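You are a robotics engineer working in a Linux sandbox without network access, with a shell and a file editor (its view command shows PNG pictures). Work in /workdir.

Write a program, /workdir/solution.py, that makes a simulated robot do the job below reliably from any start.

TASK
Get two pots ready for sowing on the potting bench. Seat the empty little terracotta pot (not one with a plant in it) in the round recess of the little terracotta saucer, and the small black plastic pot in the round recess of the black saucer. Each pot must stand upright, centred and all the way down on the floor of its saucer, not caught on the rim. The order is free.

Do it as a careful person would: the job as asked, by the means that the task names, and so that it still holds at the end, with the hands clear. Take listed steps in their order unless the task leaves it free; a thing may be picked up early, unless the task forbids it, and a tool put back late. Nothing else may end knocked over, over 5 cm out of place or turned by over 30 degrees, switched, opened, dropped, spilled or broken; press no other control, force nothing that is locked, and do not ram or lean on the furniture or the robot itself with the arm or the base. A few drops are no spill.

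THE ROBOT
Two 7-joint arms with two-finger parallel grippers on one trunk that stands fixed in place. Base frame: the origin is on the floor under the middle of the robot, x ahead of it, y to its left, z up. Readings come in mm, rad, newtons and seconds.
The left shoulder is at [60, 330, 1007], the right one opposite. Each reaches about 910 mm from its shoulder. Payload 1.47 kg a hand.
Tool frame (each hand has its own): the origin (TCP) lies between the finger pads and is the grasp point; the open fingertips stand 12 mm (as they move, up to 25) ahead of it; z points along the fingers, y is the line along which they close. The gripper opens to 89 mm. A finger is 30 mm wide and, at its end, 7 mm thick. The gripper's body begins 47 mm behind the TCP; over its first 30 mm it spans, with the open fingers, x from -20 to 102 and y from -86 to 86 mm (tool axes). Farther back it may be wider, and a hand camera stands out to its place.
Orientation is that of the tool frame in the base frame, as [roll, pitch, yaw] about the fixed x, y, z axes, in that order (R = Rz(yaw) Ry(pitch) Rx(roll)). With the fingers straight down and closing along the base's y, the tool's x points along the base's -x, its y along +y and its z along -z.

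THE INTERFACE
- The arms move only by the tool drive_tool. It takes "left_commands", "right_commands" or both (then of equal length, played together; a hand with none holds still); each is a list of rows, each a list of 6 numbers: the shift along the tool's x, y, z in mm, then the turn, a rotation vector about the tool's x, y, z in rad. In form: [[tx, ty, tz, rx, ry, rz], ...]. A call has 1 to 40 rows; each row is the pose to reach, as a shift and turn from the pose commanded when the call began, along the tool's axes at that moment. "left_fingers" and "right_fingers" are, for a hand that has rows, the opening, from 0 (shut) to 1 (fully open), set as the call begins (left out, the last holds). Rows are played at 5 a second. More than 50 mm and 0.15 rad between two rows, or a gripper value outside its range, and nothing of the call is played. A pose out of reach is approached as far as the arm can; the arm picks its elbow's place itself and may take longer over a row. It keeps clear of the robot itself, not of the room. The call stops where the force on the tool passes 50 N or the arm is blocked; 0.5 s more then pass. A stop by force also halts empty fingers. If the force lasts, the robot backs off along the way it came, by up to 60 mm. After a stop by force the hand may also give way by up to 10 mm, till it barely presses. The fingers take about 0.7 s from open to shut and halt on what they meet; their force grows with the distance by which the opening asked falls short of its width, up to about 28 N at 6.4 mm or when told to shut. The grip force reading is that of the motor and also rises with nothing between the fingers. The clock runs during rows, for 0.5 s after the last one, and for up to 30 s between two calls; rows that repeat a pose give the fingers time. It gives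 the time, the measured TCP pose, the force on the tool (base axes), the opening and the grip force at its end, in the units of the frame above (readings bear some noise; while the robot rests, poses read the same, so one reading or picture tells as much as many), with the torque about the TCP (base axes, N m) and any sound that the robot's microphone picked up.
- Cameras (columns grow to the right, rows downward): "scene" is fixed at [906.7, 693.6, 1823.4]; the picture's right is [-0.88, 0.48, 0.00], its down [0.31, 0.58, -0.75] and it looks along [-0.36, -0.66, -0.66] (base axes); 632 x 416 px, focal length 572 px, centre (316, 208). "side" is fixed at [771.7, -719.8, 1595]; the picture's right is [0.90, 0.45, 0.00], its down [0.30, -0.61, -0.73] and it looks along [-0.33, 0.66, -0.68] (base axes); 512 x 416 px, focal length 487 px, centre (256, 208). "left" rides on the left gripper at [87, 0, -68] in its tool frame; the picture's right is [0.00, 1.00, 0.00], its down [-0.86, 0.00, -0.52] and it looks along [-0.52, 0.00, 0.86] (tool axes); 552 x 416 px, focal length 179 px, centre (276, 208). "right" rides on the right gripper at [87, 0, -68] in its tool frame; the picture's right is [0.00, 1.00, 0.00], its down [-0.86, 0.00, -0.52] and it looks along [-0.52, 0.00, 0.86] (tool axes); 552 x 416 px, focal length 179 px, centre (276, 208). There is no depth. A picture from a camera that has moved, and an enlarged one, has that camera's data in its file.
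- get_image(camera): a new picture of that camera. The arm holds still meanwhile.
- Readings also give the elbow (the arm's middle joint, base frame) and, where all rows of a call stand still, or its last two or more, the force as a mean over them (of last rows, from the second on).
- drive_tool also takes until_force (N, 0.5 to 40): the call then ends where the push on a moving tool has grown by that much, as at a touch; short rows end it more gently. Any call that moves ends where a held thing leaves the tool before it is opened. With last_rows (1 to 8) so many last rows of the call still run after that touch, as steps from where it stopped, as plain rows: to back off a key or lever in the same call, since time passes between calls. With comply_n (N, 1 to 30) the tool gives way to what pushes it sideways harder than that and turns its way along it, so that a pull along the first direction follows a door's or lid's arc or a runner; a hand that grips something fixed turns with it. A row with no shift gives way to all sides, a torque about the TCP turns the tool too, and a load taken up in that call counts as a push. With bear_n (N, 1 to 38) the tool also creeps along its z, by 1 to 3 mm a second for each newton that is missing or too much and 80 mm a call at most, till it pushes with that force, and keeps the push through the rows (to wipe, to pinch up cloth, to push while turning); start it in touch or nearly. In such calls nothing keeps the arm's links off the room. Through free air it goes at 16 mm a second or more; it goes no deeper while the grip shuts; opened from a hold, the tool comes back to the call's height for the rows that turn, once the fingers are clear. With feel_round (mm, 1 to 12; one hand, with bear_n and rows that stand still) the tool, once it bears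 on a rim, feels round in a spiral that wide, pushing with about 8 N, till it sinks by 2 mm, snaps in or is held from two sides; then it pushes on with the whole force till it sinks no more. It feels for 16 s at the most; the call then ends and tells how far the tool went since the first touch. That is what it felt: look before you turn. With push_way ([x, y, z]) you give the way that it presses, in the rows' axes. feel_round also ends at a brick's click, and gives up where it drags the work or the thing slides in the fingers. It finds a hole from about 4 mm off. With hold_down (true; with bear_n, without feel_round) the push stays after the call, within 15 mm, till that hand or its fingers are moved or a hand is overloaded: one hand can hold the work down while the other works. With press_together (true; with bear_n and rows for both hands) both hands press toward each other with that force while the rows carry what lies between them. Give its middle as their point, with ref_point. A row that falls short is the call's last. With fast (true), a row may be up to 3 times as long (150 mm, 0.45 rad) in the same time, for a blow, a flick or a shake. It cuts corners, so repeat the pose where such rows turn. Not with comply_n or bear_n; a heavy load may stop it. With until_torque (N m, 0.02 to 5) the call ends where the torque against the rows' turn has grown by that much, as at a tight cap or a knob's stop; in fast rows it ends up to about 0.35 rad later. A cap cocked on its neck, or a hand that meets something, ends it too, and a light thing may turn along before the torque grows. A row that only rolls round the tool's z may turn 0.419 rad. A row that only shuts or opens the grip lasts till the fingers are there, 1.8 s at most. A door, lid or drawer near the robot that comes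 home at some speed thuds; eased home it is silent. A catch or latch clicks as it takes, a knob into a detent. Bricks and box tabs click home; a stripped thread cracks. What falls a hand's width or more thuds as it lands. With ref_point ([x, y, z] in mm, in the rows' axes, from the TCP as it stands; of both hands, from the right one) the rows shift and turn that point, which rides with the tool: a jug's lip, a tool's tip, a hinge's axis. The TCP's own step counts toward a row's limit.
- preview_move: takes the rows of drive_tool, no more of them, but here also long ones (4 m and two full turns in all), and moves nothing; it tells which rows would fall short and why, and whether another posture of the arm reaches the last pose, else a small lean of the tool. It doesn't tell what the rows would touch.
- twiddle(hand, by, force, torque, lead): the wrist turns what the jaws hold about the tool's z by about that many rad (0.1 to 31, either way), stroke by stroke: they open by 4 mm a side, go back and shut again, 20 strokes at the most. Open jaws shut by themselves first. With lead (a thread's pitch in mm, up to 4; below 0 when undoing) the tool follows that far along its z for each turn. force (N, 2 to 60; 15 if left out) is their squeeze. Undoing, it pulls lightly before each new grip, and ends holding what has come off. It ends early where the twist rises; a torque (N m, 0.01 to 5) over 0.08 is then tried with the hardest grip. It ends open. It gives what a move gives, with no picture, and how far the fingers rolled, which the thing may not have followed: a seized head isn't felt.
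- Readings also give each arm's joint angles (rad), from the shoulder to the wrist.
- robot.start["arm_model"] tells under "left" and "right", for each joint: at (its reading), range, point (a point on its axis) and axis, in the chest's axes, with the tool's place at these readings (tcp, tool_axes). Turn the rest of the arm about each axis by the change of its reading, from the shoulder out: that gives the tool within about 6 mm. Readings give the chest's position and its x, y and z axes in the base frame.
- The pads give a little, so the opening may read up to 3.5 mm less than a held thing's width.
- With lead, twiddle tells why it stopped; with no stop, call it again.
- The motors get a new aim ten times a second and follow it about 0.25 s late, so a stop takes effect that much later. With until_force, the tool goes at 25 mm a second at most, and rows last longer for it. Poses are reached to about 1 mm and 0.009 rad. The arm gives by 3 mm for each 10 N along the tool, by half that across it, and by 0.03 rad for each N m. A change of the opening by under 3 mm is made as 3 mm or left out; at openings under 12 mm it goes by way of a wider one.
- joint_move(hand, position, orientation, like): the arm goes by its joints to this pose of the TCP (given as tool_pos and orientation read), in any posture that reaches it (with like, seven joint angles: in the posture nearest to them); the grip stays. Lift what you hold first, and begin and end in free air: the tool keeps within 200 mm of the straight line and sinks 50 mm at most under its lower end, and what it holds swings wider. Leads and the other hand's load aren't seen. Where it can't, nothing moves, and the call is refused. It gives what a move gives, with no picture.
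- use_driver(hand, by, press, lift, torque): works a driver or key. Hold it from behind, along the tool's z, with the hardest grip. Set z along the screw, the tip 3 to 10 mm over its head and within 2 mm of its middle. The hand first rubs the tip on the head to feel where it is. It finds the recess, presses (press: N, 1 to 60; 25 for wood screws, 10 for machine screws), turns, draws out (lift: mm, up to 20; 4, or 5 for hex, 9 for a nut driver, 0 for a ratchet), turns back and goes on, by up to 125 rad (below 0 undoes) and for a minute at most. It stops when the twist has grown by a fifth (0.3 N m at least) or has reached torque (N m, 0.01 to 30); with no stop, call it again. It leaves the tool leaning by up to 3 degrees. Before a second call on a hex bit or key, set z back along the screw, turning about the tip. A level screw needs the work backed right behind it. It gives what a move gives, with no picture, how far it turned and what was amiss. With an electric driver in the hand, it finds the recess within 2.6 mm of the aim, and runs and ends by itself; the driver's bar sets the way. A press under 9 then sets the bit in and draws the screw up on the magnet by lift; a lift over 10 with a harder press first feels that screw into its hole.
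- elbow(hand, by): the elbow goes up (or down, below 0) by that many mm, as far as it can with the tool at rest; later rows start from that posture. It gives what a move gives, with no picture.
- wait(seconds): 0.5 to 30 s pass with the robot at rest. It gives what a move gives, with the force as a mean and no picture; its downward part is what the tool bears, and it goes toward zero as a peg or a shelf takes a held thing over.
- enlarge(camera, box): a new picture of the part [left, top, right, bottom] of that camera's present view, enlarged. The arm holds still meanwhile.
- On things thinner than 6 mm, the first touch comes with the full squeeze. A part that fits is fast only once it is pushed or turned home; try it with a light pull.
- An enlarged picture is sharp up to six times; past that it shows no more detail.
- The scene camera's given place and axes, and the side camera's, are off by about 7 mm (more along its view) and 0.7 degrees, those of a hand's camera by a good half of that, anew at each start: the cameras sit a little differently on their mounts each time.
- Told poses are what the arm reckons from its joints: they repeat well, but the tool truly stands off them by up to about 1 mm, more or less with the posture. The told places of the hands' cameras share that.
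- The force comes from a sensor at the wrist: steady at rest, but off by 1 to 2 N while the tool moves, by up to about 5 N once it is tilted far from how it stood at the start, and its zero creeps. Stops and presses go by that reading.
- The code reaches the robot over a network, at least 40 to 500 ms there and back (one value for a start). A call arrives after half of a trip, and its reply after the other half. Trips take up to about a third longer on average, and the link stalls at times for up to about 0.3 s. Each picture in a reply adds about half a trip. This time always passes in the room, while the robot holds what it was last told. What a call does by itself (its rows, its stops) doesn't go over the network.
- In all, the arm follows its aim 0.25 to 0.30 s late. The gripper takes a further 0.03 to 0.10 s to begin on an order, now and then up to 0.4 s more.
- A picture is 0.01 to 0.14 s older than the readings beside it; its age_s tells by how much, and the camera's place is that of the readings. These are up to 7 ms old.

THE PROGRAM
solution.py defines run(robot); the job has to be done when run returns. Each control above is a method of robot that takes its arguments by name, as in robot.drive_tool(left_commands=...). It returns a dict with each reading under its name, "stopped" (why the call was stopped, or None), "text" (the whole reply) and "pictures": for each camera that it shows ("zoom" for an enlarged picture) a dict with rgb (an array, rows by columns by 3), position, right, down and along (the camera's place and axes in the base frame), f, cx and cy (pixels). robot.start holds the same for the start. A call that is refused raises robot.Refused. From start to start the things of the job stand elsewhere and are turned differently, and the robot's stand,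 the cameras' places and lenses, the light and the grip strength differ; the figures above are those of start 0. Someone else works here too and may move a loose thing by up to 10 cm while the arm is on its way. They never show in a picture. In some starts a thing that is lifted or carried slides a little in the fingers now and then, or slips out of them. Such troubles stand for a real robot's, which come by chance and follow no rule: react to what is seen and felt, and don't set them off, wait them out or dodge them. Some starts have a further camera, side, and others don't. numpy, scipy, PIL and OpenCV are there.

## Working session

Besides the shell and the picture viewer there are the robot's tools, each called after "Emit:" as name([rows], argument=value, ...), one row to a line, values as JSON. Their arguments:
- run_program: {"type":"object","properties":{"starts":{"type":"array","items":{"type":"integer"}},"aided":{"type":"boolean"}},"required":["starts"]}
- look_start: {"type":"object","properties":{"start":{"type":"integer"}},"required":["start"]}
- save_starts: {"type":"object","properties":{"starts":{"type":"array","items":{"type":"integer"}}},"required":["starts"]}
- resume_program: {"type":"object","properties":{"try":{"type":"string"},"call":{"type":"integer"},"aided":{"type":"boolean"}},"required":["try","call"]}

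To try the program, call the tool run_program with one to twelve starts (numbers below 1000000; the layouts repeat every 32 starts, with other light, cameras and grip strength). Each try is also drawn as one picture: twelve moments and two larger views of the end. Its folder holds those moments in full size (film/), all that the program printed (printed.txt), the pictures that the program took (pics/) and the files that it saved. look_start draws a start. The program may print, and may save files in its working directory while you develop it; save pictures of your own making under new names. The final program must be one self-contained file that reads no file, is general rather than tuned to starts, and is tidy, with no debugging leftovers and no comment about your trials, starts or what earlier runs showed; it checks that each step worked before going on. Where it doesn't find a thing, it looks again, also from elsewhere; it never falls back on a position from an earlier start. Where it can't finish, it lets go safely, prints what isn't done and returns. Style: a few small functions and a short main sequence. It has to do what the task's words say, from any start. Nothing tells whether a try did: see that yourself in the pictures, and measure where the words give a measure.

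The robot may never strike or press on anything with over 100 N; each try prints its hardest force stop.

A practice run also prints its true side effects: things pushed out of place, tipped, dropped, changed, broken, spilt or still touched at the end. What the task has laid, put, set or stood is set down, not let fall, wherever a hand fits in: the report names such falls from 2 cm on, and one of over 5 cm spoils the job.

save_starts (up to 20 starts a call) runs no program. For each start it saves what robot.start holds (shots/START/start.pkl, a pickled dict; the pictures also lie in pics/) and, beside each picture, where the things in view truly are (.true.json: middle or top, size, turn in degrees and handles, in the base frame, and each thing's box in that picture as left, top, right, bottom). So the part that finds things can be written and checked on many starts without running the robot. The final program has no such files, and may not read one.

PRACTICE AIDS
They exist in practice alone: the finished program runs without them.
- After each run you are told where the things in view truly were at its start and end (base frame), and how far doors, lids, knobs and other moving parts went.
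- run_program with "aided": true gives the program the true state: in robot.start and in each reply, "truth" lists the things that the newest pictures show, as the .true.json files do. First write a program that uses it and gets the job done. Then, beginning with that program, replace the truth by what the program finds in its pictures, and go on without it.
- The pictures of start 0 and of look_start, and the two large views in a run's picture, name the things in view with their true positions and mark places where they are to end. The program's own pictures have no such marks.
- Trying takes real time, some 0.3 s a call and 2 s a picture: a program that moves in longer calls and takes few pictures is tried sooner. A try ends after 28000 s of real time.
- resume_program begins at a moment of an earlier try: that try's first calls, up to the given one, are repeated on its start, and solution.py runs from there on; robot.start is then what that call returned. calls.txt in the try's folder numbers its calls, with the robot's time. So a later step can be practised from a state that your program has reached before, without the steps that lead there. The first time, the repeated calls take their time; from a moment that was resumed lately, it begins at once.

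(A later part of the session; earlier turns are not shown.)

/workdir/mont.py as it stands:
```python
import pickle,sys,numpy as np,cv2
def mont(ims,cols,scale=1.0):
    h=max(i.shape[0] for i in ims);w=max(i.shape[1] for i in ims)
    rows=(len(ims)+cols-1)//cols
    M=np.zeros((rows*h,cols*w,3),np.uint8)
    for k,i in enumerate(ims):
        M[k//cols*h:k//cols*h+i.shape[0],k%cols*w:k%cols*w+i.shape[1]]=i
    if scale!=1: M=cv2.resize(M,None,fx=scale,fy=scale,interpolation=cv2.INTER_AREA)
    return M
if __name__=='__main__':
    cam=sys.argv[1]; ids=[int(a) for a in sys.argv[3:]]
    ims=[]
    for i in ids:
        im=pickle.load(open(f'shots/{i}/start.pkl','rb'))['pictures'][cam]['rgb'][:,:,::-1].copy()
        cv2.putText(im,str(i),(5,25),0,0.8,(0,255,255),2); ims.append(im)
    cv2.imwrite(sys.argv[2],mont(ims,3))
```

Emit:
run_program(starts=[0], aided=true)

```text
start 0: the program ran to its end; ended at 15 s after 18 calls; force stops 0; side effects: none; picture: runs/004_start0/film.png
truly, at the start (base frame, mm): little clay pot middle [528.0, 93.0, 930.0], turned -63.0 degrees; clay saucer top [551.0, -387.0, 886.0], turned 177.0 degrees; small plastic plant pot middle [747.0, -242.0, 928.0], turned -85.0 degrees; black saucer top [652.0, -84.0, 884.0], turned 152.0 degrees; black saucer middle [652.0, -84.0, 890.0], turned 152.0 degrees; white measuring bowl middle [600.0, 340.0, 906.0], turned 0.0 degrees; little clay saucer middle [551.0, -387.0, 890.0], turned 177.0 degrees
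truly, at the end (base frame, mm): little clay pot middle [528.0, 93.0, 930.0], turned -63.0 degrees; clay saucer top [551.0, -387.0, 886.0], turned 177.0 degrees; small plastic plant pot middle [747.0, -242.0, 928.0], turned -85.0 degrees; black saucer top [652.0, -84.0, 884.0], turned 152.0 degrees; little clay saucer middle [551.0, -387.0, 890.0], turned 177.0 degrees; black saucer middle [652.0, -84.0, 890.0], turned 152.0 degrees; microfibre cloth middle [661.0, -631.0, 883.0], its own corners [[495.0, -461.0, 883.0], [493.0, -785.0, 884.0], [816.0, -793.0, 883.0], [818.0, -470.0, 885.0]], 100% lying open; white measuring bowl middle [600.0, 340.0, 906.0], turned 0.0 degrees; yellow bowl of vinegar middle [835.0, 180.0, 910.0], turned 0.0 degrees; red cup of grit middle [790.0, 420.0, 935.0], turned 0.0 degrees
truly, parts that move: right potting bench drawer slides from 0 (shut) to 385 (open) mm: 0 at the start, 0 to 0 on the way, 0 at the end; left potting bench drawer slides from 0 (shut) to 385 (open) mm: 0 at the start, 0 to 0 on the way, 0 at the end
ay saucer', 'top': [551.0, -387.0, 886.0], 'size': [71.0, 71.0], 'yaw': 177.0}, {'name': 'small plastic plant pot', 'centre': [747.0, -242.0, 928.0], 'size': [104.0, 104.0, 96.0], 'yaw': -85.0, 'tilt': 0, 'foot_top_z': [880.0, 976.0]}, {'name': 'black saucer', 'top': [652.0, -84.0, 884.0], 'size': [75.0, 75.0], 'yaw': 152.0}, {'name': 'little clay saucer', 'centre': [551.0, -387.0, 890.0], 'size': [116.0, 114.0, 20.0], 'yaw': 177.0, 'tilt': 0, 'foot_top_z': [880.0, 900.0]}, {'name': 'microfibre cloth', 'centre': [661.0, -631.0, 883.0], 'corners': [[818.0, -470.0, 885.0], [495.0, -461.0, 883.0], [493.0, -785.0, 884.0], [816.0, -793.0, 883.0]], 'top_z': 886.0, 'own_corners': [[495.0, -461.0, 883.0], [493.0, -785.0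, 884.0], [816.0, -793.0, 883.0], [818.0, -470.0, 885.0]], 'lies_open': 1.0}, {'name': 'right potting bench drawer', 'centre': [690.0, -402.0, 741.0], 'handles': [[492.0, -403.0, 764.0]], 'moves': 'slides', 'axis': [-1.0, 0.0, 0.0], 'now': 0.0, 'shut_open': [0.0, 385.0]}, {'name': 'black saucer', 'centre': [652.0, -84.0, 890.0], 'size': [114.0, 114.0, 20.0], 'yaw': 152.0, 'tilt': 0, 'foot_top_z': [880.0, 900.0]}, {'name': 'white measuring bowl', 'centre': [600.0, 340.0, 906.0], 'size': [116.0, 113.0, 51.0], 'yaw': 0.0, 'tilt': 0, 'foot_top_z': [880.0, 931.0]}], 'pictures': {}}
time: 14.7
left_tool_pos: [527.0, 92.5, 1080.6]
left_orientation: [-3.141, 0.0, 3.14]
left_force: [0.1, 0.0, 0.2]
left_wrist_torque: [0.0, 0.02, 0.01]
left_opening: 88.8
left_gripper_force: 0.0
left_joint angles: [0.529, 0.161, -0.066, 1.52, 0.01, 1.461, -2.679]
left_elbow: [147.0, 283.0, 1288.0]
right_tool_pos: [551.8, -386.3, 999.2]
right_orientation: [3.142, 0.0, -3.141]
right_force: [0.1, 0.0, 0.0]
right_wrist_torque: [-0.01, 0.01, 0.0]
right_opening: 88.8
right_gripper_force: 0.0
right_joint angles: [-1.365, 0.253, 1.368, 1.866, -0.264, 1.236, -3.058]
right_elbow: [127.0, -401.0, 1288.0]
left joints allow a turn about the tool's z of: [0.349, -5.76]
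chest position: [0.1, -0.2, 1007.0]
chest axes: [[1.0, 0.0, 0.0], [0.0, 1.0, 0.0], [0.0, 0.0, 1.0]] [] ['stopped', 'text', 'time', 'left_tool_pos', 'left_orientation', 'left_force', 'left_wrist_torque', 'left_opening', 'left_gripper_force', 'left_joint angles', 'left_elbow', 'right_tool_pos', 'right_orientation', 'right_force', 'right_wrist_torque', 'right_opening', 'right_gripper_force', 'right_joint angles', 'right_elbow', "left joints allow a turn about the tool's z of", 'chest position', 'chest axes', 'truth', 'pictures']
```

```bash
cd /workdir; ls runs/004_start0 runs/004_start0/pics; cat runs/004_start0/calls.txt | cut -c1-200; grep -n -A3 'PREV' runs/004_start0/printed.txt | cut -c1-400; sed -n 2,4p runs/004_start0/printed.txt | cut -c1-600; python3 -c "
import pickle,cv2
from mont import mont
L=pickle.load(open('runs/004_start0/log.pkl','rb'))
ims=[p['rgb'][:,:,::-1] for r in L for p in r.get('pictures',{}).values()]
print([i.shape for i in ims])
cv2.imwrite('v/a.png',mont(ims[:8],4,0.75)); cv2.imwrite('v/b.png',mont(ims[8:],2))
"
```

```text
runs/004_start0:
calls.txt
film
film.png
log.pkl
pics
printed.txt
solution.py

runs/004_start0/pics:
000_left.json
000_left.png
000_right.json
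000_right.png
000_scene.json
000_scene.png
000_side.json
000_side.png
001_zoom.json
001_zoom.png
002_zoom.json
002_zoom.png
003_zoom.json
003_zoom.png
004_zoom.json
004_zoom.png
005_zoom.json
005_zoom.png
006_zoom.json
006_zoom.png
007_zoom.json
007_zoom.png
008_zoom.json
008_zoom.png
012_right.json
012_right.png
013_zoom.json
013_zoom.png
016_right.json
016_right.png
020_left.json
020_left.png
1 0.2 s enlarge
2 0.7 s enlarge
3 1.1 s enlarge
4 1.6 s enlarge
5 2.0 s enlarge
6 2.5 s enlarge
7 3.0 s enlarge
8 3.4 s enlarge
9 3.9 s preview_move
10 7.5 s drive_tool
11 7.8 s get_image
12 8.3 s enlarge
13 8.7 s preview_move
14 11.6 s drive_tool
15 11.9 s get_image
16 12.3 s preview_move
17 14.7 s drive_tool
18 15.0 s get_image
10:PREV {'stopped': None, 'text': 'every row is in reach', 'every row is in reach': '', 'truth': [{'name': 'little clay pot', 'centre': [528.0, 93.0, 930.0], 'size': [110.0, 110.0, 101.0], 'yaw': -63.0, 'tilt': 0, 'foot_top_z': [880.0, 981.0]}, {'name': 'clay saucer', 'top': [551.0, -387.0, 886.0], 'size': [71.0, 71.0], 'yaw': 177.0}, {'name': 'small plastic plant pot', 'centre': [747.0, -242.0, 9
11-time: 7.5
12-left_tool_pos: [385.0, 71.5, 1133.3]
13-left_orientation: [-3.141, 0.0, 3.14]
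--
33:PREV {'stopped': None, 'text': 'every row is in reach', 'every row is in reach': '', 'truth': [{'name': 'little clay pot', 'centre': [528.0, 93.0, 930.0], 'size': [110.0, 110.0, 101.0], 'yaw': -63.0, 'tilt': 0, 'foot_top_z': [880.0, 981.0]}, {'name': 'clay saucer', 'top': [551.0, -387.0, 886.0], 'size': [71.0, 71.0], 'yaw': 177.0}, {'name': 'small plastic plant pot', 'centre': [747.0, -242.0, 9
34-time: 11.6
35-left_tool_pos: [385.1, 71.6, 1133.2]
36-left_orientation: [-3.141, 0.0, -3.141]
--
54:PREV {'stopped': None, 'text': 'every row is in reach', 'every row is in reach': '', 'truth': [{'name': 'little clay pot', 'centre': [528.0, 93.0, 930.0], 'size': [110.0, 110.0, 101.0], 'yaw': -63.0, 'tilt': 0, 'foot_top_z': [880.0, 981.0]}, {'name': 'clay saucer', 'top': [551.0, -387.0, 886.0], 'size': [71.0, 71.0], 'yaw': 177.0}, {'name': 'small plastic plant pot', 'centre': [747.0, -242.0, 9
55-time: 14.7
56-left_tool_pos: [527.0, 92.5, 1080.6]
57-left_orientation: [-3.141, 0.0, 3.14]
[287, 266, 391, 356] 4.62 times; it has an f, cx and cy of its own {'position': array([ 906.7,  693.6, 1823.4]), 'right': array([-0.8794,  0.4761,  0.    ]), 'down': array([ 0.3142,  0.5803, -0.7513]), 'along': array([-0.3577, -0.6607, -0.6599]), 'f': 2641.5, 'cx': 209.7, 'cy': -268.1, 'age_s': 0.09, 'rgb': (416, 632, 3)}
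[126, 198, 230, 288] 4.62 times; it has an f, cx and cy of its own {'position': array([ 906.7,  693.6, 1823.4]), 'right': array([-0.8794,  0.4761,  0.    ]), 'down': array([ 0.3142,  0.5803, -0.7513]), 'along': array([-0.3577, -0.6607, -0.6599]), 'f': 2641.5, 'cx': 953.9, 'cy': 46.2, 'age_s': 0.092, 'rgb': (416, 632, 3)}
[195, 242, 299, 332] 4.62 times; it has an f, cx and cy of its own {'position': array([ 906.7,  693.6, 1823.4]), 'right': array([-0.8794,  0.4761,  0.    ]), 'down': array([ 0.3142,  0.5803, -0.7513]), 'along': array([-0.3577, -0.6607, -0.6599]), 'f': 2641.5, 'cx': 634.9, 'cy': -157.2, 'age_s': 0.094, 'rgb': (416, 632, 3)}
[(416, 632, 3), (416, 632, 3), (416, 632, 3), (416, 632, 3), (416, 512, 3), (416, 512, 3), (416, 512, 3), (416, 512, 3), (416, 552, 3), (416, 552, 3), (416, 552, 3), (416, 552, 3)]
```

View /workdir/v/a.png

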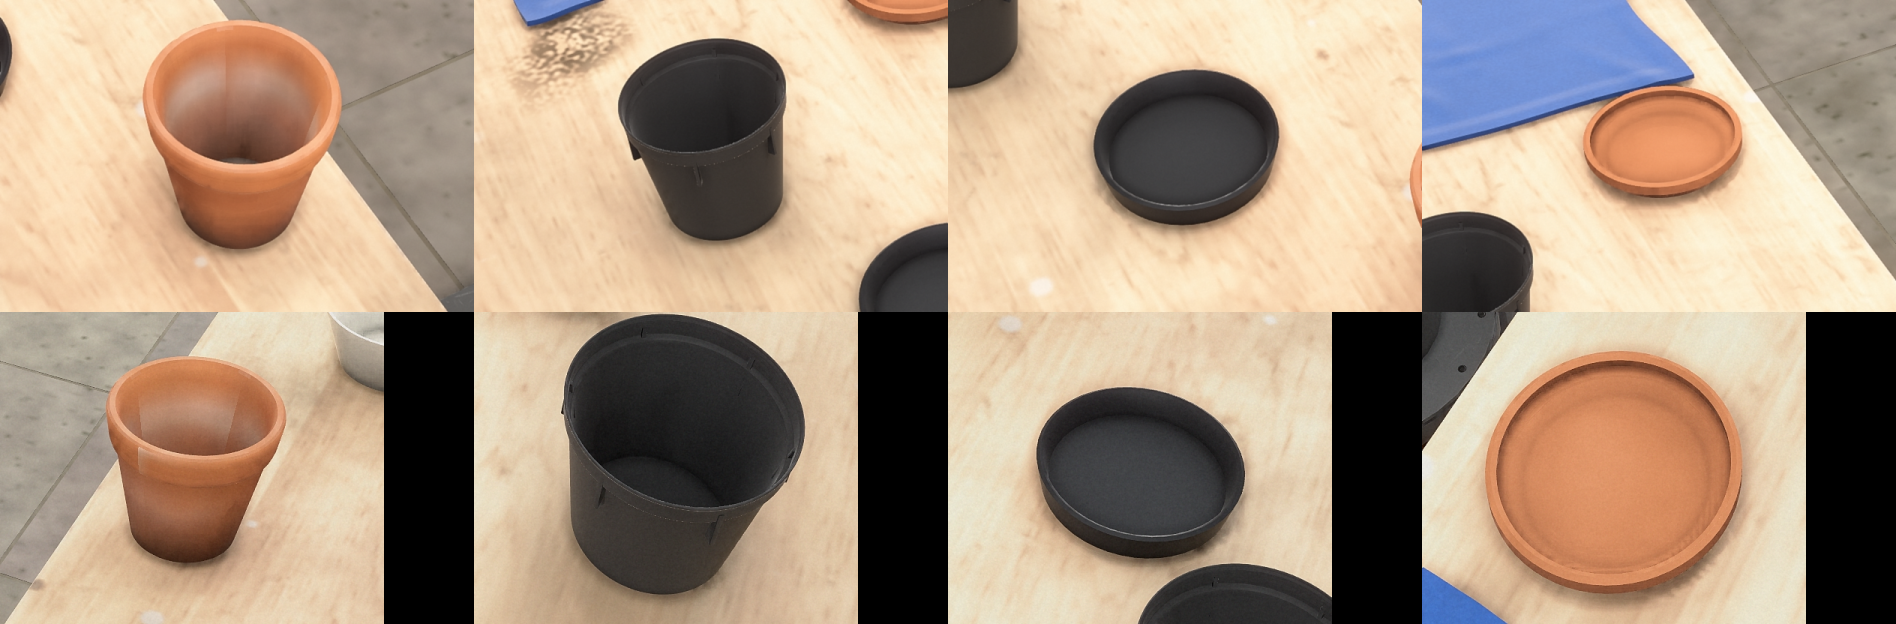

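View /workdir/v/b.png

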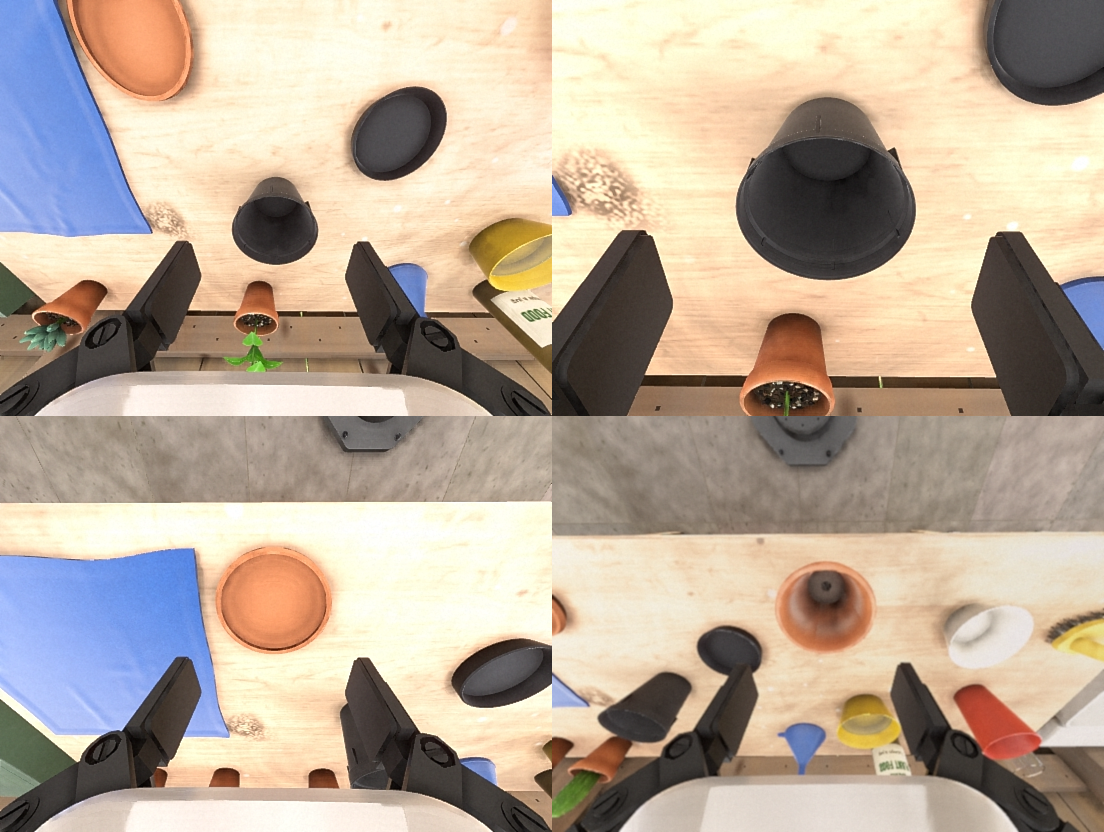

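```bash
cd /workdir; cat > vis0.py <<'E'
import numpy as np, cv2, pickle
from scipy.spatial.transform import Rotation as Rot
from scipy.ndimage import map_coordinates, gaussian_filter1d
from scipy.optimize import least_squares
def project(c,P):
    d=np.asarray(P)-c['position']; z=np.maximum(d@c['along'],1)
    return np.stack([c['cx']-.5+c['f']*(d@c['right'])/z,c['cy']-.5+c['f']*(d@c['down'])/z],-1)
A=np.linspace(0,2*np.pi,120,endpoint=False)
def rings(prof): return np.concatenate([np.c_[r*np.cos(A),r*np.sin(A),np.full(len(A),z)] for r,z in prof])
def feat(c,kind):
    x=c['rgb'].astype(np.float32)
    if kind=='black': return -x.max(2)/255
    return (x[...,0]-x[...,1])/(x[...,0]+20)
def outline(c,parts,n=150):
    hs=[];out=[]
    for P in parts:
        uv=project(c,P); i=cv2.convexHull(uv.astype(np.float32),returnPoints=False)[:,0]; hs.append((P[i],uv[i]))
    for k,(P,uv) in enumerate(hs):
        P=np.r_[P,P[:1]];uv=np.r_[uv,uv[:1]]
        e=np.diff(uv,axis=0);L=np.linalg.norm(e,axis=1);s=np.r_[0,np.cumsum(L)]
        t=(np.arange(n)+.5)/n*s[-1]; j=np.searchsorted(s,t)-1; a=((t-s[j])/L[j])[:,None]
        Q=P[j]*(1-a)+P[j+1]*a; q=project(c,Q); N=np.c_[e[j,1],-e[j,0]]/L[j,None]
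        ok=np.ones(n,bool)
        for m,(_,h) in enumerate(hs):
            if m!=k: ok&=np.array([cv2.pointPolygonTest(h.astype(np.float32),tuple(map(float,p)),True)<-.5 for p in q])
        out.append((Q[ok],q[ok],N[ok]))
    return [np.concatenate(x) for x in zip(*out)]
def edges(F,q,N,w):
    s=np.arange(-w-3,w+3.01,.5)
    X=q[:,None]+s[None,:,None]*N[:,None]
    v=map_coordinates(F,[X[...,1],X[...,0]],order=1,cval=np.nan)
    g=-gaussian_filter1d(v,2,axis=1,order=1)*2
    g=np.nan_to_num(g)
    j=np.argmax(g[:,6:-6],1)+6; i=np.arange(len(q))
    a,b,c=g[i,j-1],g[i,j],g[i,j+1]
    return s[j]+.5*np.clip(.5*(a-c)/np.minimum(a-2*b+c,-1e-9),-1,1),b
E
cat > shape1.py <<'E'
from vis0 import *
from mont import mont
L=pickle.load(open('runs/004_start0/log.pkl','rb'))
pics=[p for r in L for p in r.get('pictures',{}).values()]
M={
'cp':('clay',[528,93,880],lambda p:[[(p[0]-2,0),(p[0],p[1]),(p[2],78)],[(p[3],p[4]),(p[5],p[4]+4),(55,p[6]),(p[7],101)]],[34,2,48,50,75,53,97,52],[0,4,11]),
'bp':('black',[747,-242,880],lambda p:[[(p[0]-1,0),(p[0],p[1]),(p[2],88)],[(p[3],p[4]),(52,p[5]),(p[6],96)]],[37,1,50,51.5,86,95,51.5],[1,5,8,9]),
'bs':('black',[652,-84,880],lambda p:[[(p[0],0),(57,p[1]),(p[2],20)]],[52,19,56.5],[2,6,8]),
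'cs':('clay',[551,-387,880],lambda p:[[(p[0],0),(p[3],p[4]),(57.5,p[1]),(p[2],20)]],[45,19,57,57,12],[3,7,10]),
}
ims=[]
for name,(kind,pos,mk,p0,ids) in M.items():
    p=np.array(p0,float); T={i:np.array(pos,float) for i in ids}; F={i:feat(pics[i],kind) for i in ids}
    for it,w in enumerate([60,40,25,12,6,4,3,3,3]):
        obs={}
        for i in ids:
            Q,q,N=outline(pics[i],[rings(pr)+T[i] for pr in mk(p)])
            d,g=edges(F[i],q,N,w if pics[i]['f']>500 else min(w,10)); ok=g>.3*np.median(g); obs[i]=(q+d[:,None]*N)[ok]
        def res(x):
            pp=x[:len(p)] if it>3 else p; r=[(x[:len(p)]-p0)*.1]
            for k,i in enumerate(ids):
                t=x[len(p)+3*k:][:3]; D=[]
                for pr in mk(pp):
                    h=project(pics[i],rings(pr)+t); h=h[cv2.convexHull(h.astype(np.float32),returnPoints=False)[:,0]]
                    e=np.roll(h,-1,0)-h; n=np.c_[e[:,1],-e[:,0]]; n/=np.linalg.norm(n,axis=1)[:,None]
                    D.append((obs[i]@n.T-(h*n).sum(1)).max(1))
                r+= [np.min(D,0),(t-pos)*.05]
            return np.concatenate(r)
        s=least_squares(res,np.r_[p,np.concatenate([T[i] for i in ids])],loss='cauchy',f_scale=max(w/6,.5),max_nfev=15,diff_step=1e-5)
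        p=s.x[:len(p)]; T={i:s.x[len(p)+3*k:][:3] for k,i in enumerate(ids)}
    print(name,[np.round(x,1).tolist() for x in mk(p)],np.median(abs(s.fun)),{i:np.round(T[i]-pos,1).tolist() for i in ids})
    for i in ids[:2]:
        im=pics[i]['rgb'][:,:,::-1].copy();Q,q,N=outline(pics[i],[rings(pr)+T[i] for pr in mk(p)])
        for u in q: cv2.circle(im,tuple((u*16).astype(int)),12,(0,255,0),-1,16,4)
        c=q.mean(0).astype(int); ims.append(im[:,max(0,c[0]-190):][:,:380])
cv2.imwrite('v/a.png',mont(ims,4))
E
time python3 shape1.py
```

```text
cp [[[31.8, 0.0], [33.8, 2.0], [49.0, 78.0]], [[50.3, 75.2], [52.2, 79.2], [55.0, 97.3], [52.2, 101.0]]] 0.2178527130081136 {0: [-2.6, -5.4, 1.2], 4: [-2.7, -1.2, -1.2], 11: [3.7, -3.4, -2.2]}
bp [[[36.5, 0.0], [37.5, 1.7], [49.0, 88.0]], [[50.7, 83.0], [52.0, 94.5], [51.3, 96.0]]] 0.2805091924201122 {1: [-4.4, -9.0, 0.3], 5: [-1.1, -0.4, 0.1], 8: [-4.7, -0.5, 5.3], 9: [-5.1, -0.5, 5.9]}
bs [[[52.9, 0.0], [57.0, 19.2], [56.2, 20.0]]] 0.11983245611185112 {2: [-4.0, -8.0, -0.4], 6: [-2.2, 1.7, -3.3], 8: [-5.1, 0.6, 5.0]}
cs [[[51.0, 0.0], [57.5, 8.3], [57.5, 15.9], [54.5, 20.0]]] 0.148679234271075 {3: [-1.5, 2.5, 16.0], 7: [1.5, -3.4, 8.7], 10: [-6.8, -0.7, 11.2]}
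real	0m3.833s
user	0m4.881s
sys	0m0.119s
```

View /workdir/v/a.png

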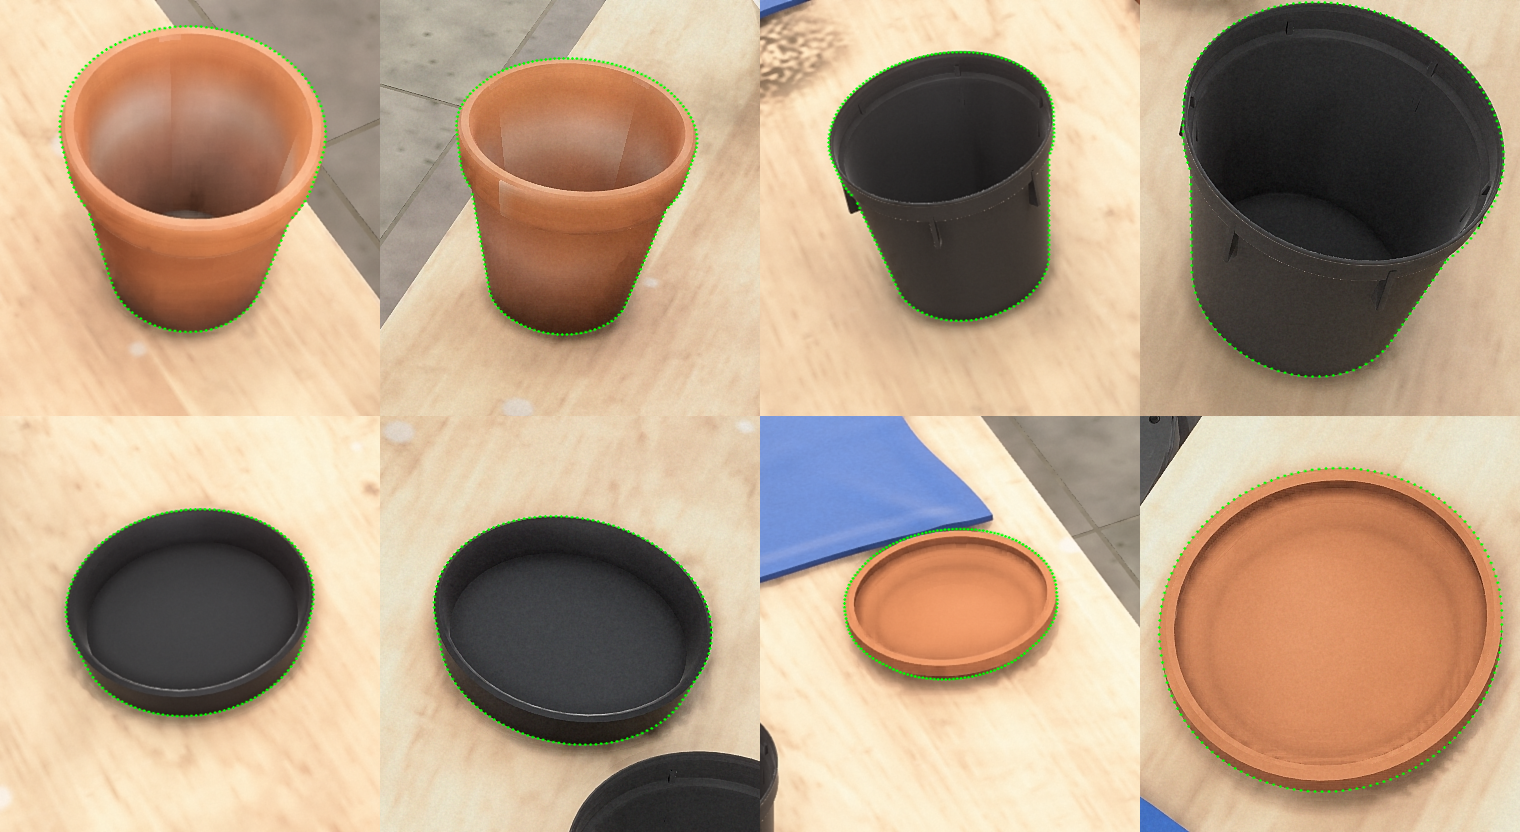

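```bash
cd /workdir; cat > data.py <<'E'
import pickle,json,glob,numpy as np
def load(i):
    s=pickle.load(open(f'/workdir/shots/{i}/start.pkl','rb'))
    T={}
    for f in glob.glob(f'/workdir/shots/{i}/pics/*.true.json'):
        for t in json.load(open(f))['things']:
            if 'top' in t: T[t['name']]=np.array(t['top'][:2]+[880.])
            elif t['name']=='little clay pot': T['clay pot']=np.array(t['centre'][:2]+[880.])
            elif t['name']=='small plastic plant pot': T['black pot']=np.array(t['centre'][:2]+[880.])
    return s,T
E
cat > col.py <<'E'
from vis0 import *
from data import load
from mont import mont
np.set_printoptions(precision=2,suppress=True,linewidth=200)
def bench(rgb):
    x=rgb[::4,::4].reshape(-1,3).astype(float)+10
    r,g,b=x.T
    w=(r>=g)&(g>b*1.04)&(g>.7*r)&(b>.55*g)
    x=x[w]; x=x[x[:,1]>=np.percentile(x[:,1],60)]
    return np.median(x,0)
rows={}
for i in range(22):
    s,T=load(i)
    for cam,c in s['pictures'].items():
        B=bench(c['rgb']); x=c['rgb'].astype(float)+10
        o=[]
        for n,off in(('clay saucer',8),('black saucer',8)):
            u,v=project(c,T[n]+[0,0,off]).astype(int)
            if 3<u<x.shape[1]-3 and 3<v<(x.shape[0]-3 if cam in('scene','side') else 235):
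                p=np.median(x[v-2:v+3,u-2:u+3].reshape(-1,3),0)/B
                o.append(np.array([p[1],np.log(p[0]/p[1]),np.log(p[1]/p[2])]))
        if i%2==0 and cam!='side':print(i,cam,B,*o)
ims=[]
for i in (1,5,7,9,13,15):
    s,T=load(i); ims.append(s['pictures']['left' if i in(1,13,9) else 'right']['rgb'][:,:,::-1])
cv2.imwrite('v/a.png',mont(ims,3))
E
python3 col.py
```

```text
0 scene [227. 191. 158.] [0.71 0.27 0.17] [ 0.32 -0.16 -0.22]
0 right [258. 222. 192.]
0 left [263. 238. 206.] [0.82 0.21 0.15]
2 scene [234. 202. 175.] [0.6  0.3  0.18] [ 0.34 -0.15 -0.19]
2 right [223. 193. 167.]
2 left [217. 194. 166.]
4 scene [261. 235. 198.] [0.7  0.32 0.21] [ 0.29 -0.08 -0.19]
4 right [236. 209. 173.]
4 left [264. 238. 192.] [0.72 0.33 0.2 ]
6 scene [211. 174. 145.] [0.7  0.31 0.18] [ 0.32 -0.14 -0.2 ]
6 right [239. 196. 172.]
6 left [213. 198. 175.]
8 scene [222. 201. 187.] [0.63 0.29 0.17] [ 0.3  -0.17 -0.2 ]
8 right [247. 224. 203.] [0.69 0.29 0.18]
8 left [246. 235. 216.] [0.71 0.31 0.14]
10 scene [219. 190. 167.] [0.71 0.28 0.17] [ 0.37 -0.14 -0.2 ]
10 right [245. 207. 182.]
10 left [251. 223. 195.] [0.75 0.27 0.14] [ 0.38 -0.07 -0.19]
12 scene [254. 232. 206.] [0.68 0.29 0.18] [ 0.3  -0.14 -0.22]
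12 right [249. 235. 213.] [ 0.33 -0.13 -0.21]
12 left [264. 247. 222.] [0.73 0.29 0.15] [ 0.37 -0.07 -0.17]
14 scene [231. 204. 186.] [0.66 0.29 0.16] [ 0.33 -0.17 -0.19]
14 right [258. 229. 206.]
14 left [264. 239. 216.] [0.69 0.3  0.16] [ 0.35 -0.11 -0.2 ]
16 scene [236. 210. 175.] [0.72 0.3  0.2 ] [ 0.39 -0.07 -0.17]
16 right [237. 218. 192.]
16 left [260. 236. 200.]
18 scene [231. 194. 159.] [0.68 0.3  0.17] [ 0.29 -0.12 -0.22]
18 right [245. 218. 187.] [0.89 0.2  0.15]
18 left [252. 233. 202.] [0.76 0.3  0.19]
20 scene [223. 193. 166.] [0.73 0.28 0.17] [ 0.31 -0.14 -0.22]
20 right [229. 198. 172.]
20 left [221. 196. 173.]
```

View /workdir/v/a.png

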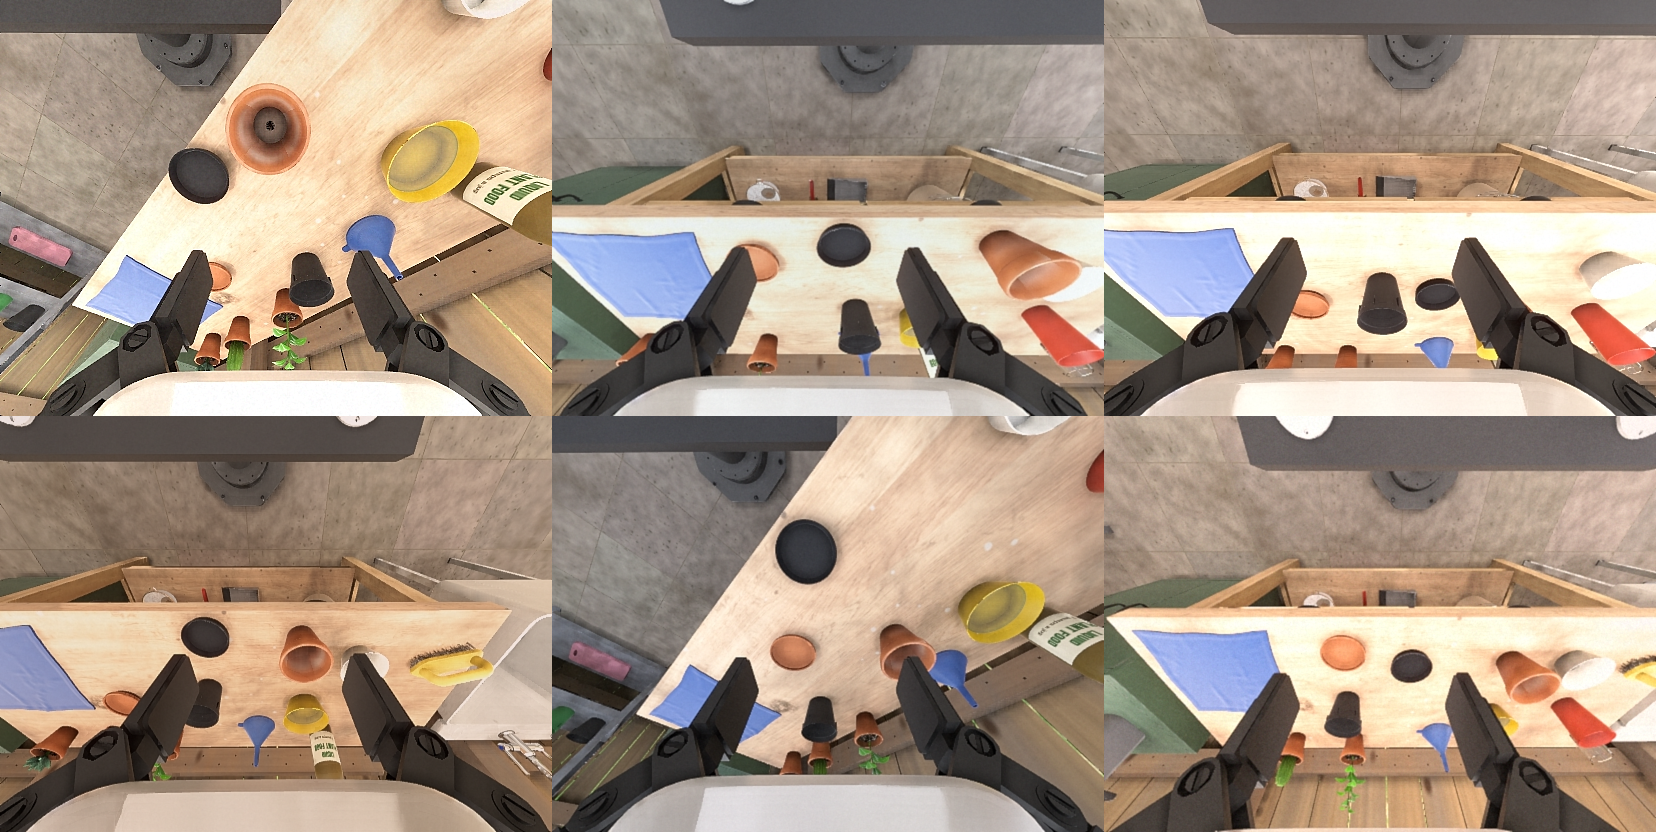

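```bash
cd /workdir; mkdir -p src; cat > src/a_vision.py <<'E'
"""Seat the empty clay pot and the black plastic pot in their saucers.

Things are found by matching their outlines in the pictures. A pot is pinched by its wall, carried
low over the bench, measured in the hand against its saucer and lowered until it touches.
Lengths are in mm, angles in rad, and poses are 4 x 4 matrices in the base frame.
"""
from dataclasses import dataclass

import cv2
import numpy as np
from numpy.linalg import inv, norm
from scipy import ndimage, sparse
from scipy.sparse.csgraph import dijkstra
from scipy.spatial.transform import Rotation

BENCH = 880.0               # rough height of the bench top; close looks and touch refine it
UP = np.array([0.0, 0.0, 1.0])


class Setback(Exception):
    """A step did not work out; the job is taken up again from a fresh look."""


# ---------------------------------------------------------------- geometry

def frame(position=(0, 0, 0), turn=(0, 0, 0)):
    pose = np.eye(4)
    pose[:3, :3] = Rotation.from_rotvec(turn).as_matrix()
    pose[:3, 3] = position
    return pose


def apply(pose, points):
    return points @ pose[:3, :3].T + pose[:3, 3]


def turn_of(pose):
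    return Rotation.from_matrix(pose[:3, :3]).as_rotvec()


def tilt_of(pose):
    return np.arccos(np.clip(pose[2, 2], -1, 1))


def apart(a, b):
    """Level distance between two poses."""
    return norm(a[:2, 3] - b[:2, 3])


def ramp(value, zero, one):
    return np.clip((value - zero) / (one - zero), 0, 1)


def lathe(*profile):
    """Points of a convex round body, from (radius, height) pairs."""
    angle = np.linspace(0, 2 * np.pi, 96, endpoint=False)
    return np.concatenate([np.c_[r * np.cos(angle), r * np.sin(angle), np.full(96, z)] for r, z in profile])


def slab(*levels):
    """Corners of a convex block, from its (x range, y range, z) sections."""
    return np.array([(x, y, z) for xs, ys, z in levels for x in xs for y in ys], float)


@dataclass(eq=False)
class Shape:
    name: str
    colour: str
    parts: list             # convex point sets; the origin is the middle of the foot
    wall: tuple = None      # pots: radius and height of the pinch, and the slope of the wall
    floor: float = 0.0      # saucers: height of the floor of the recess

    def at(self, pose):
        return [apply(pose, part) for part in self.parts]

    @property
    def height(self):
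        return max(part[:, 2].max() for part in self.parts)


CLAY_POT = Shape("clay pot", "clay", [lathe((31.8, 0), (33.8, 2), (49, 78)),
                                      lathe((50.3, 75.2), (52.2, 79.2), (55, 97.3), (52.2, 101))],
                 wall=(51.0, 94.0, 0.17))
BLACK_POT = Shape("black pot", "black", [lathe((36.5, 0), (37.5, 1.7), (49, 88)),
                                         lathe((50.7, 83), (52, 94.5), (51.3, 96))],
                  wall=(49.5, 89.0, 0.13))
CLAY_SAUCER = Shape("clay saucer", "clay", [lathe((45, 0), (57.5, 12), (57.5, 19), (56.5, 20))], floor=6.0)
BLACK_SAUCER = Shape("black saucer", "black", [lathe((52.9, 0), (57, 19.2), (56.2, 20))], floor=4.0)
JOBS = {CLAY_POT: CLAY_SAUCER, BLACK_POT: BLACK_SAUCER}
THINGS = (CLAY_POT, BLACK_POT, CLAY_SAUCER, BLACK_SAUCER)

OPEN = 88.8
FINGERTIPS = Shape("fingertips", "black", [slab(((-15, 15), (s * 44.4, s * 51.4), 12),
                                                ((-15, 15), (s * 44.4, s * 54.0), -20)) for s in (-1, 1)])


def hand_parts(opening):
    """Generous blocks round the fingers, their links and the gripper's body, in the tool frame."""
    half, tip = opening / 2, 27 - 13 * (opening / OPEN) ** 2
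    parts = [slab(((-20, 30), (-86, 86), -47), ((-20, 30), (-86, 86), -60))]
    for s in (-1, 1):
        parts.append(slab(((-17, 17), (s * (half - 2), s * (half + 10)), tip),
                          ((-17, 17), (s * (half - 2), s * (half + 18)), tip - 45)))
        parts.append(slab(((-19, 19), (s * (half - 2), s * (half + 32)), tip - 38),
                          ((-19, 19), (0, s * (half + 45)), -60)))
    return parts


# ---------------------------------------------------------------- seeing

def sample(image, pixels, outside=0.0):
    return ndimage.map_coordinates(image, [pixels[..., 1], pixels[..., 0]], order=1, cval=outside, output=float)


def wood_colour(rgb):
    """The bench's colour in a picture: the median of its brighter, mildly warm pixels."""
    pixels = rgb[::4, ::4].reshape(-1, 3)
    r, g, b = pixels.T
    warm = pixels[(r >= g) & (g > 1.04 * b) & (g > 0.72 * r) & (b > 0.6 * g)]
    warm = warm if len(warm) > 50 else pixels
    return np.median(warm[warm[:, 1] >= np.percentile(warm[:, 1], 60)], axis=0)


class View:
    """A picture with its camera, and how much each pixel looks like clay, black plastic or bench."""

    def __init__(self, picture, shift=0.0, hand=(), wood=None):
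        self.eye = picture["position"] + shift
        self.axes = np.array([picture["right"], picture["down"], picture["along"]])
        self.f, self.centre = picture["f"], np.array([picture["cx"], picture["cy"]]) - 0.5
        rgb = ndimage.gaussian_filter(picture["rgb"].astype(np.float32), (0.6, 0.6, 0)) + 10
        self.wood = wood_colour(rgb) if wood is None else wood
        r, g, b = np.moveaxis(rgb / self.wood, 2, 0)
        red, yellow, light = np.log(r / g), np.log(g / b), np.maximum(r, np.maximum(g, b))
        self.tone = {"clay": 2 * (1 - g / r), "black": -1.3 * g}
        self.like = {"clay": ramp(red, 0.06, 0.16) * ramp(red, 0.8, 0.6) * ramp(yellow, -0.08, 0.0),
                     "black": ramp(light, 0.6, 0.48) * ramp(abs(red + 0.1), 0.22, 0.14)}
        self.hand = self.cover(hand, 3)
        self.bare = (g > 0.68) & (abs(red) < 0.1) & (abs(yellow) < 0.12) & ~self.hand

    def project(self, points):
        local = (points - self.eye) @ self.axes.T
        return self.centre + self.f * local[..., :2] / np.maximum(local[..., 2:], 5.0)

    def hull(self, part):
        return part[cv2.convexHull(self.project(part).astype(np.float32), returnPoints=False)[:, 0]]

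    def cover(self, parts, margin=0):
        """Mask of the pixels that these convex parts take up."""
        mask = np.zeros(self.tone["clay"].shape, np.uint8)
        for part in parts:
            cv2.fillConvexPoly(mask, np.round(self.project(self.hull(part))).astype(np.int32), 1)
        return cv2.dilate(mask, np.ones((2 * margin + 1,) * 2, np.uint8)) > 0

    def outline(self, parts, count=120):
        """Points on the outline of the parts' union, and its outward normals in the picture."""
        found = []
        for part in parts:
            ring = self.hull(part)
            ring = np.r_[ring, ring[:1]]
            side = np.diff(self.project(ring), axis=0)
            run = np.r_[0, np.cumsum(norm(side, axis=1))]
            at = (np.arange(count) + 0.5) / count * run[-1]
            points = np.stack([np.interp(at, run, ring[:, k]) for k in range(3)], axis=1)
            normal = side[np.searchsorted(run, at) - 1] @ [[0, -1], [1, 0]]
            free = sample(self.cover([p for p in parts if p is not part]), self.project(points)) < 0.5
            found.append(np.c_[points, normal / norm(normal, axis=1, keepdims=True)][free])
        return np.hsplit(np.concatenate(found), [3])

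    def edges(self, shape, pose, hidden, span):
        """For each visible outline point: how far out the thing's edge lies (NaN where none is
        within span mm), the direction of that offset in space, the point, and the mm in a pixel."""
        points, normal = self.outline(shape.at(pose))
        pixels = self.project(points)
        shown = sample(hidden, pixels, 1.0) == 0
        points, normal, pixels = points[shown], normal[shown], pixels[shown]
        slope = np.stack([((self.project(points + e) - self.project(points - e)) * normal).sum(1) / 2
                          for e in np.eye(3)], axis=1)
        scale = norm(slope, axis=1)
        window = np.maximum(span * scale, 2.0)[:, None]
        steps = np.arange(-window.max(initial=2) - 4, window.max(initial=2) + 4, 0.5)
        line = pixels[:, None] + steps[:, None] * normal[:, None]
        drop = -2 * ndimage.gaussian_filter1d(sample(self.tone[shape.colour], line, np.nan), 2, axis=1, order=1)
        drop = np.nan_to_num(drop)
        inside = sample(self.like[shape.colour], line - 2.5 * normal[:, None])
        peak = (drop >= np.roll(drop, 1, axis=1)) & (drop > np.roll(drop, -1, axis=1)) & (drop > 0.025)
        merit = peak * drop * inside * (sample(hidden, line, 1.0) == 0) * ramp(abs(steps) / window, 1.0, 0.4)
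        rows, best = np.arange(len(points)), merit[:, 1:-1].argmax(axis=1) + 1
        a, b, c = (drop[rows, best + k] for k in (-1, 0, 1))
        offset = steps[best] + 0.25 * (c - a) / np.maximum(2 * b - a - c, 1e-9)
        offset[merit[rows, best] < 0.015] = np.nan
        return offset / scale, slope / scale[:, None], points, 1 / scale


def fit(shape, guess, views, slack, others=(), spans=(12, 8, 5, 3, 2, 2)):
    """Move a guessed pose until its outline lies on the edges in the views.

    slack is how unsure the guess is: (level mm, height mm, tilt rad). Outline behind or before the
    other parts is left out. Returns the pose and the share of visible outline that an edge confirms.
    """
    stiffness = np.diag(1 / np.array([slack[0], slack[0], slack[1]] + [slack[2]] * 3) ** 2)
    hidden = [view.hand | view.cover(others, 3) for view in views]
    pivot, change, pose, share = apply(guess, UP * shape.height * 0.8), np.zeros(6), guess, 0.0
    for span in spans:
        offset, way, points, grain = map(np.concatenate, zip(*(
            view.edges(shape, pose, mask, span) for view, mask in zip(views, hidden))))
        seen = ~np.isnan(offset)
        if seen.sum() < 12:
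            return guess, 0.0
        jacobian = np.c_[way, np.cross(points - pivot - change[:3], way)][seen]
        target = offset[seen] + jacobian @ change
        noise = np.hypot(0.4, 0.6 * grain[seen])
        for width in (span, span / 2, span / 4, span / 8):
            miss = target - jacobian @ change
            weight = 0.25 / noise ** 2 / (1 + (miss / np.maximum(noise, width)) ** 2) ** 2
            change = np.linalg.solve(jacobian.T * weight @ jacobian + stiffness, jacobian.T * weight @ target)
        pose = frame(pivot + change[:3], change[3:]) @ frame(-pivot) @ guess
        share = (abs(target - jacobian @ change) < 2 * noise).sum() / max(len(offset), 30)
    return pose, share


def matches(shape, rest, spots, view, others):
    """How well the shape, posed as rest and shifted to each spot, fills its outline in the view."""
    body = np.concatenate([part[::6] for part in shape.at(rest)])
    like, score = view.like[shape.colour], np.zeros(len(spots))
    hidden = view.hand | view.cover(others)
    likely = sample(ndimage.uniform_filter(like * ~view.hand, 15), view.project(spots + body.mean(0))) > 0.25
    likely &= (spots - view.eye) @ view.axes[2] > 100
    angle = np.linspace(0, 2 * np.pi, 20, endpoint=False)
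    for batch in np.array_split(np.flatnonzero(likely), likely.sum() // 2000 + 1):
        pixels = view.project(spots[batch, None] + body)
        corner = np.take_along_axis(pixels, (pixels @ [np.cos(angle), np.sin(angle)]).argmax(1)[..., None], 1)
        edge = np.concatenate([corner, (corner + np.roll(corner, 1, axis=1)) / 2], axis=1)
        ray = edge - edge.mean(axis=1, keepdims=True)
        beyond = (1 - sample(like, edge + 0.12 * ray)) * (0.7 + 0.3 * sample(view.bare, edge + 0.2 * ray))
        agree = sample(like, edge - 0.12 * ray) * beyond
        score[batch] = np.where(sample(hidden, edge + 0.12 * ray, 1.0) + sample(hidden, edge, 1.0) > 0, 0.4, agree).mean(1)
    return score
E
cat > t_search.py <<'E'
import sys,time; sys.path.insert(0,'src')
from a_vision import *
from data import load
np.set_printoptions(precision=1,suppress=True,linewidth=200)
def tool(s,h):
    T=np.eye(4);T[:3,:3]=Rotation.from_euler('xyz',s[h+'_orientation']).as_matrix();T[:3,3]=s[h+'_tool_pos'];return T
X,Y=np.mgrid[150:1050:6,-800:900:6]; spots=np.c_[X.ravel(),Y.ravel(),np.full(X.size,BENCH)]
t0=time.time()
for i in range(22):
    s,T=load(i); out=[]
    for cam in('scene','side'):
        v=View(s['pictures'][cam])
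        for sh in THINGS:
            sc=matches(sh,np.eye(4),spots,v,())
            d=norm(spots-T[sh.name],axis=1)
            k=np.argmax(sc*(d<35)); j=np.argmax(sc*(d>50))
            q=[fit(sh,frame(spots[m]),[v],(20,8,.005))[1] for m in(k,j)]
            out.append(f"{sc[k]*100:2.0f},{q[0]*100:3.0f}/{sc[j]*100:2.0f},{q[1]*100:2.0f}")
    print(f'{i:2}',' | '.join(out))
print(time.time()-t0)
E
python3 t_search.py
```

```text
 0 95, 97/52,33 | 100, 99/61,60 | 95, 83/69,48 | 100,100/79,67 | 97,100/81,46 | 96,100/59,52 | 99,100/65,53 | 95, 99/77,69
 1 98,100/97,68 | 91, 99/60,61 | 100,100/77,61 | 95,100/73,68 | 89, 88/75,72 | 80, 88/61,65 | 100,100/69,66 | 97,100/81,61
 2 94, 98/57,34 | 96, 99/63,45 | 96,100/68,51 | 98,100/73,67 | 95, 97/79,53 | 91, 98/62,64 | 93, 90/63,52 | 99,100/66,65
 3 89, 89/56,37 | 100, 99/57,53 | 99,100/62,60 | 89, 92/79,66 | 98, 93/100,100 | 100,100/68,67 | 100,100/73,61 | 100,100/75,68
 4 85,100/69,42 | 86, 95/67,66 | 81, 99/69,53 | 99,100/89,81 | 88, 91/65,36 | 94, 99/64,67 | 81,100/58,62 | 97,100/78,64
 5 88, 76/54,31 | 100, 98/51,36 | 98,100/49,48 | 93,100/76,64 | 92, 98/57,48 | 96,100/47,54 | 99,100/65,59 | 85,100/83,70
 6 85, 94/100,50 | 76, 92/67,61 | 96,100/68,61 | 99,100/54,67 | 92, 93/65,64 | 99, 99/62,60 | 98,100/73,54 | 99,100/77,67
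 7 97, 95/99,100 | 100,100/82,73 | 98,100/73,62 | 100,100/85,80 | 99, 84/59,54 | 100,100/65,65 | 98,100/82,90 | 99,100/81,72
 8 88, 83/52,30 | 90, 95/65,57 | 89, 93/59,44 | 81, 81/69,54 | 87, 94/65,40 | 93, 97/59,52 | 97, 98/54,41 | 98,100/70,51
 9 97, 92/56,34 | 98, 99/56,53 | 89,100/60,52 | 95,100/78,67 | 76, 80/62,44 | 98, 98/54,60 | 87,100/64,62 | 91,100/79,69
10 100, 95/62,41 | 93, 97/60,59 | 96,100/65,65 | 100,100/68,62 | 87, 78/57,46 | 100, 98/61,61 | 98,100/52,71 | 100,100/73,64
11 91, 89/52,36 | 95, 99/67,61 | 81, 70/59,59 | 100,100/75,68 | 99, 98/95,79 | 82, 96/62,66 | 98,100/74,67 | 79, 76/65,66
12 99, 99/72,34 | 98, 99/60,52 | 99,100/83,81 | 96,100/95,84 | 99, 90/62,35 | 93, 98/65,65 | 98,100/85,55 | 100,100/73,67
13 87, 98/62,41 | 96, 97/60,57 | 95,100/50,53 | 99,100/68,60 | 98, 98/58,36 | 91, 99/60,62 | 93,100/72,51 | 96,100/75,65
14 95,100/46,40 | 100, 99/60,57 | 87, 96/71,52 | 99,100/78,67 | 97,100/48,48 | 100,100/52,54 | 94,100/76,62 | 86,100/78,69
15 58, 96/76,46 | 76, 95/42,20 | 66, 98/53,46 | 52, 72/79,56 | 99,100/56,33 | 89, 99/52,42 | 98,100/76,54 | 98,100/73,64
16 91, 88/57,34 | 93, 96/48,37 | 87,100/54,87 | 64, 72/74,49 | 88, 90/57,47 | 86, 99/52,53 | 98,100/63,53 | 62, 97/70,67
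17 96, 98/77,32 | 96, 98/56,36 | 100,100/63,48 | 100,100/73,66 | 83, 87/57,33 | 100, 99/54,42 | 92,100/45,24 | 92,100/74,50
18 91, 88/61,48 | 98, 99/67,68 | 99,100/76,71 | 100,100/83,57 | 77,100/88,79 | 78, 82/66,59 | 87,100/57,59 | 77, 78/58,50
19 97, 94/72,70 | 96,100/57,65 | 100,100/76,58 | 94,100/91,84 | 97, 94/58,42 | 93,100/54,55 | 97,100/73,11 | 82,100/76,66
20 97,100/61,31 | 80, 98/59,40 | 99,100/70,50 | 100,100/80,74 | 99, 96/61,42 | 94, 98/60,55 | 96,100/67,57 | 99,100/72,64
21 96, 97/57,41 | 100,100/62,64 | 98,100/79,62 | 100,100/79,65 | 98, 97/70,39 | 100, 98/62,65 | 98,100/69,60 | 100,100/79,86
11.767508268356323
```

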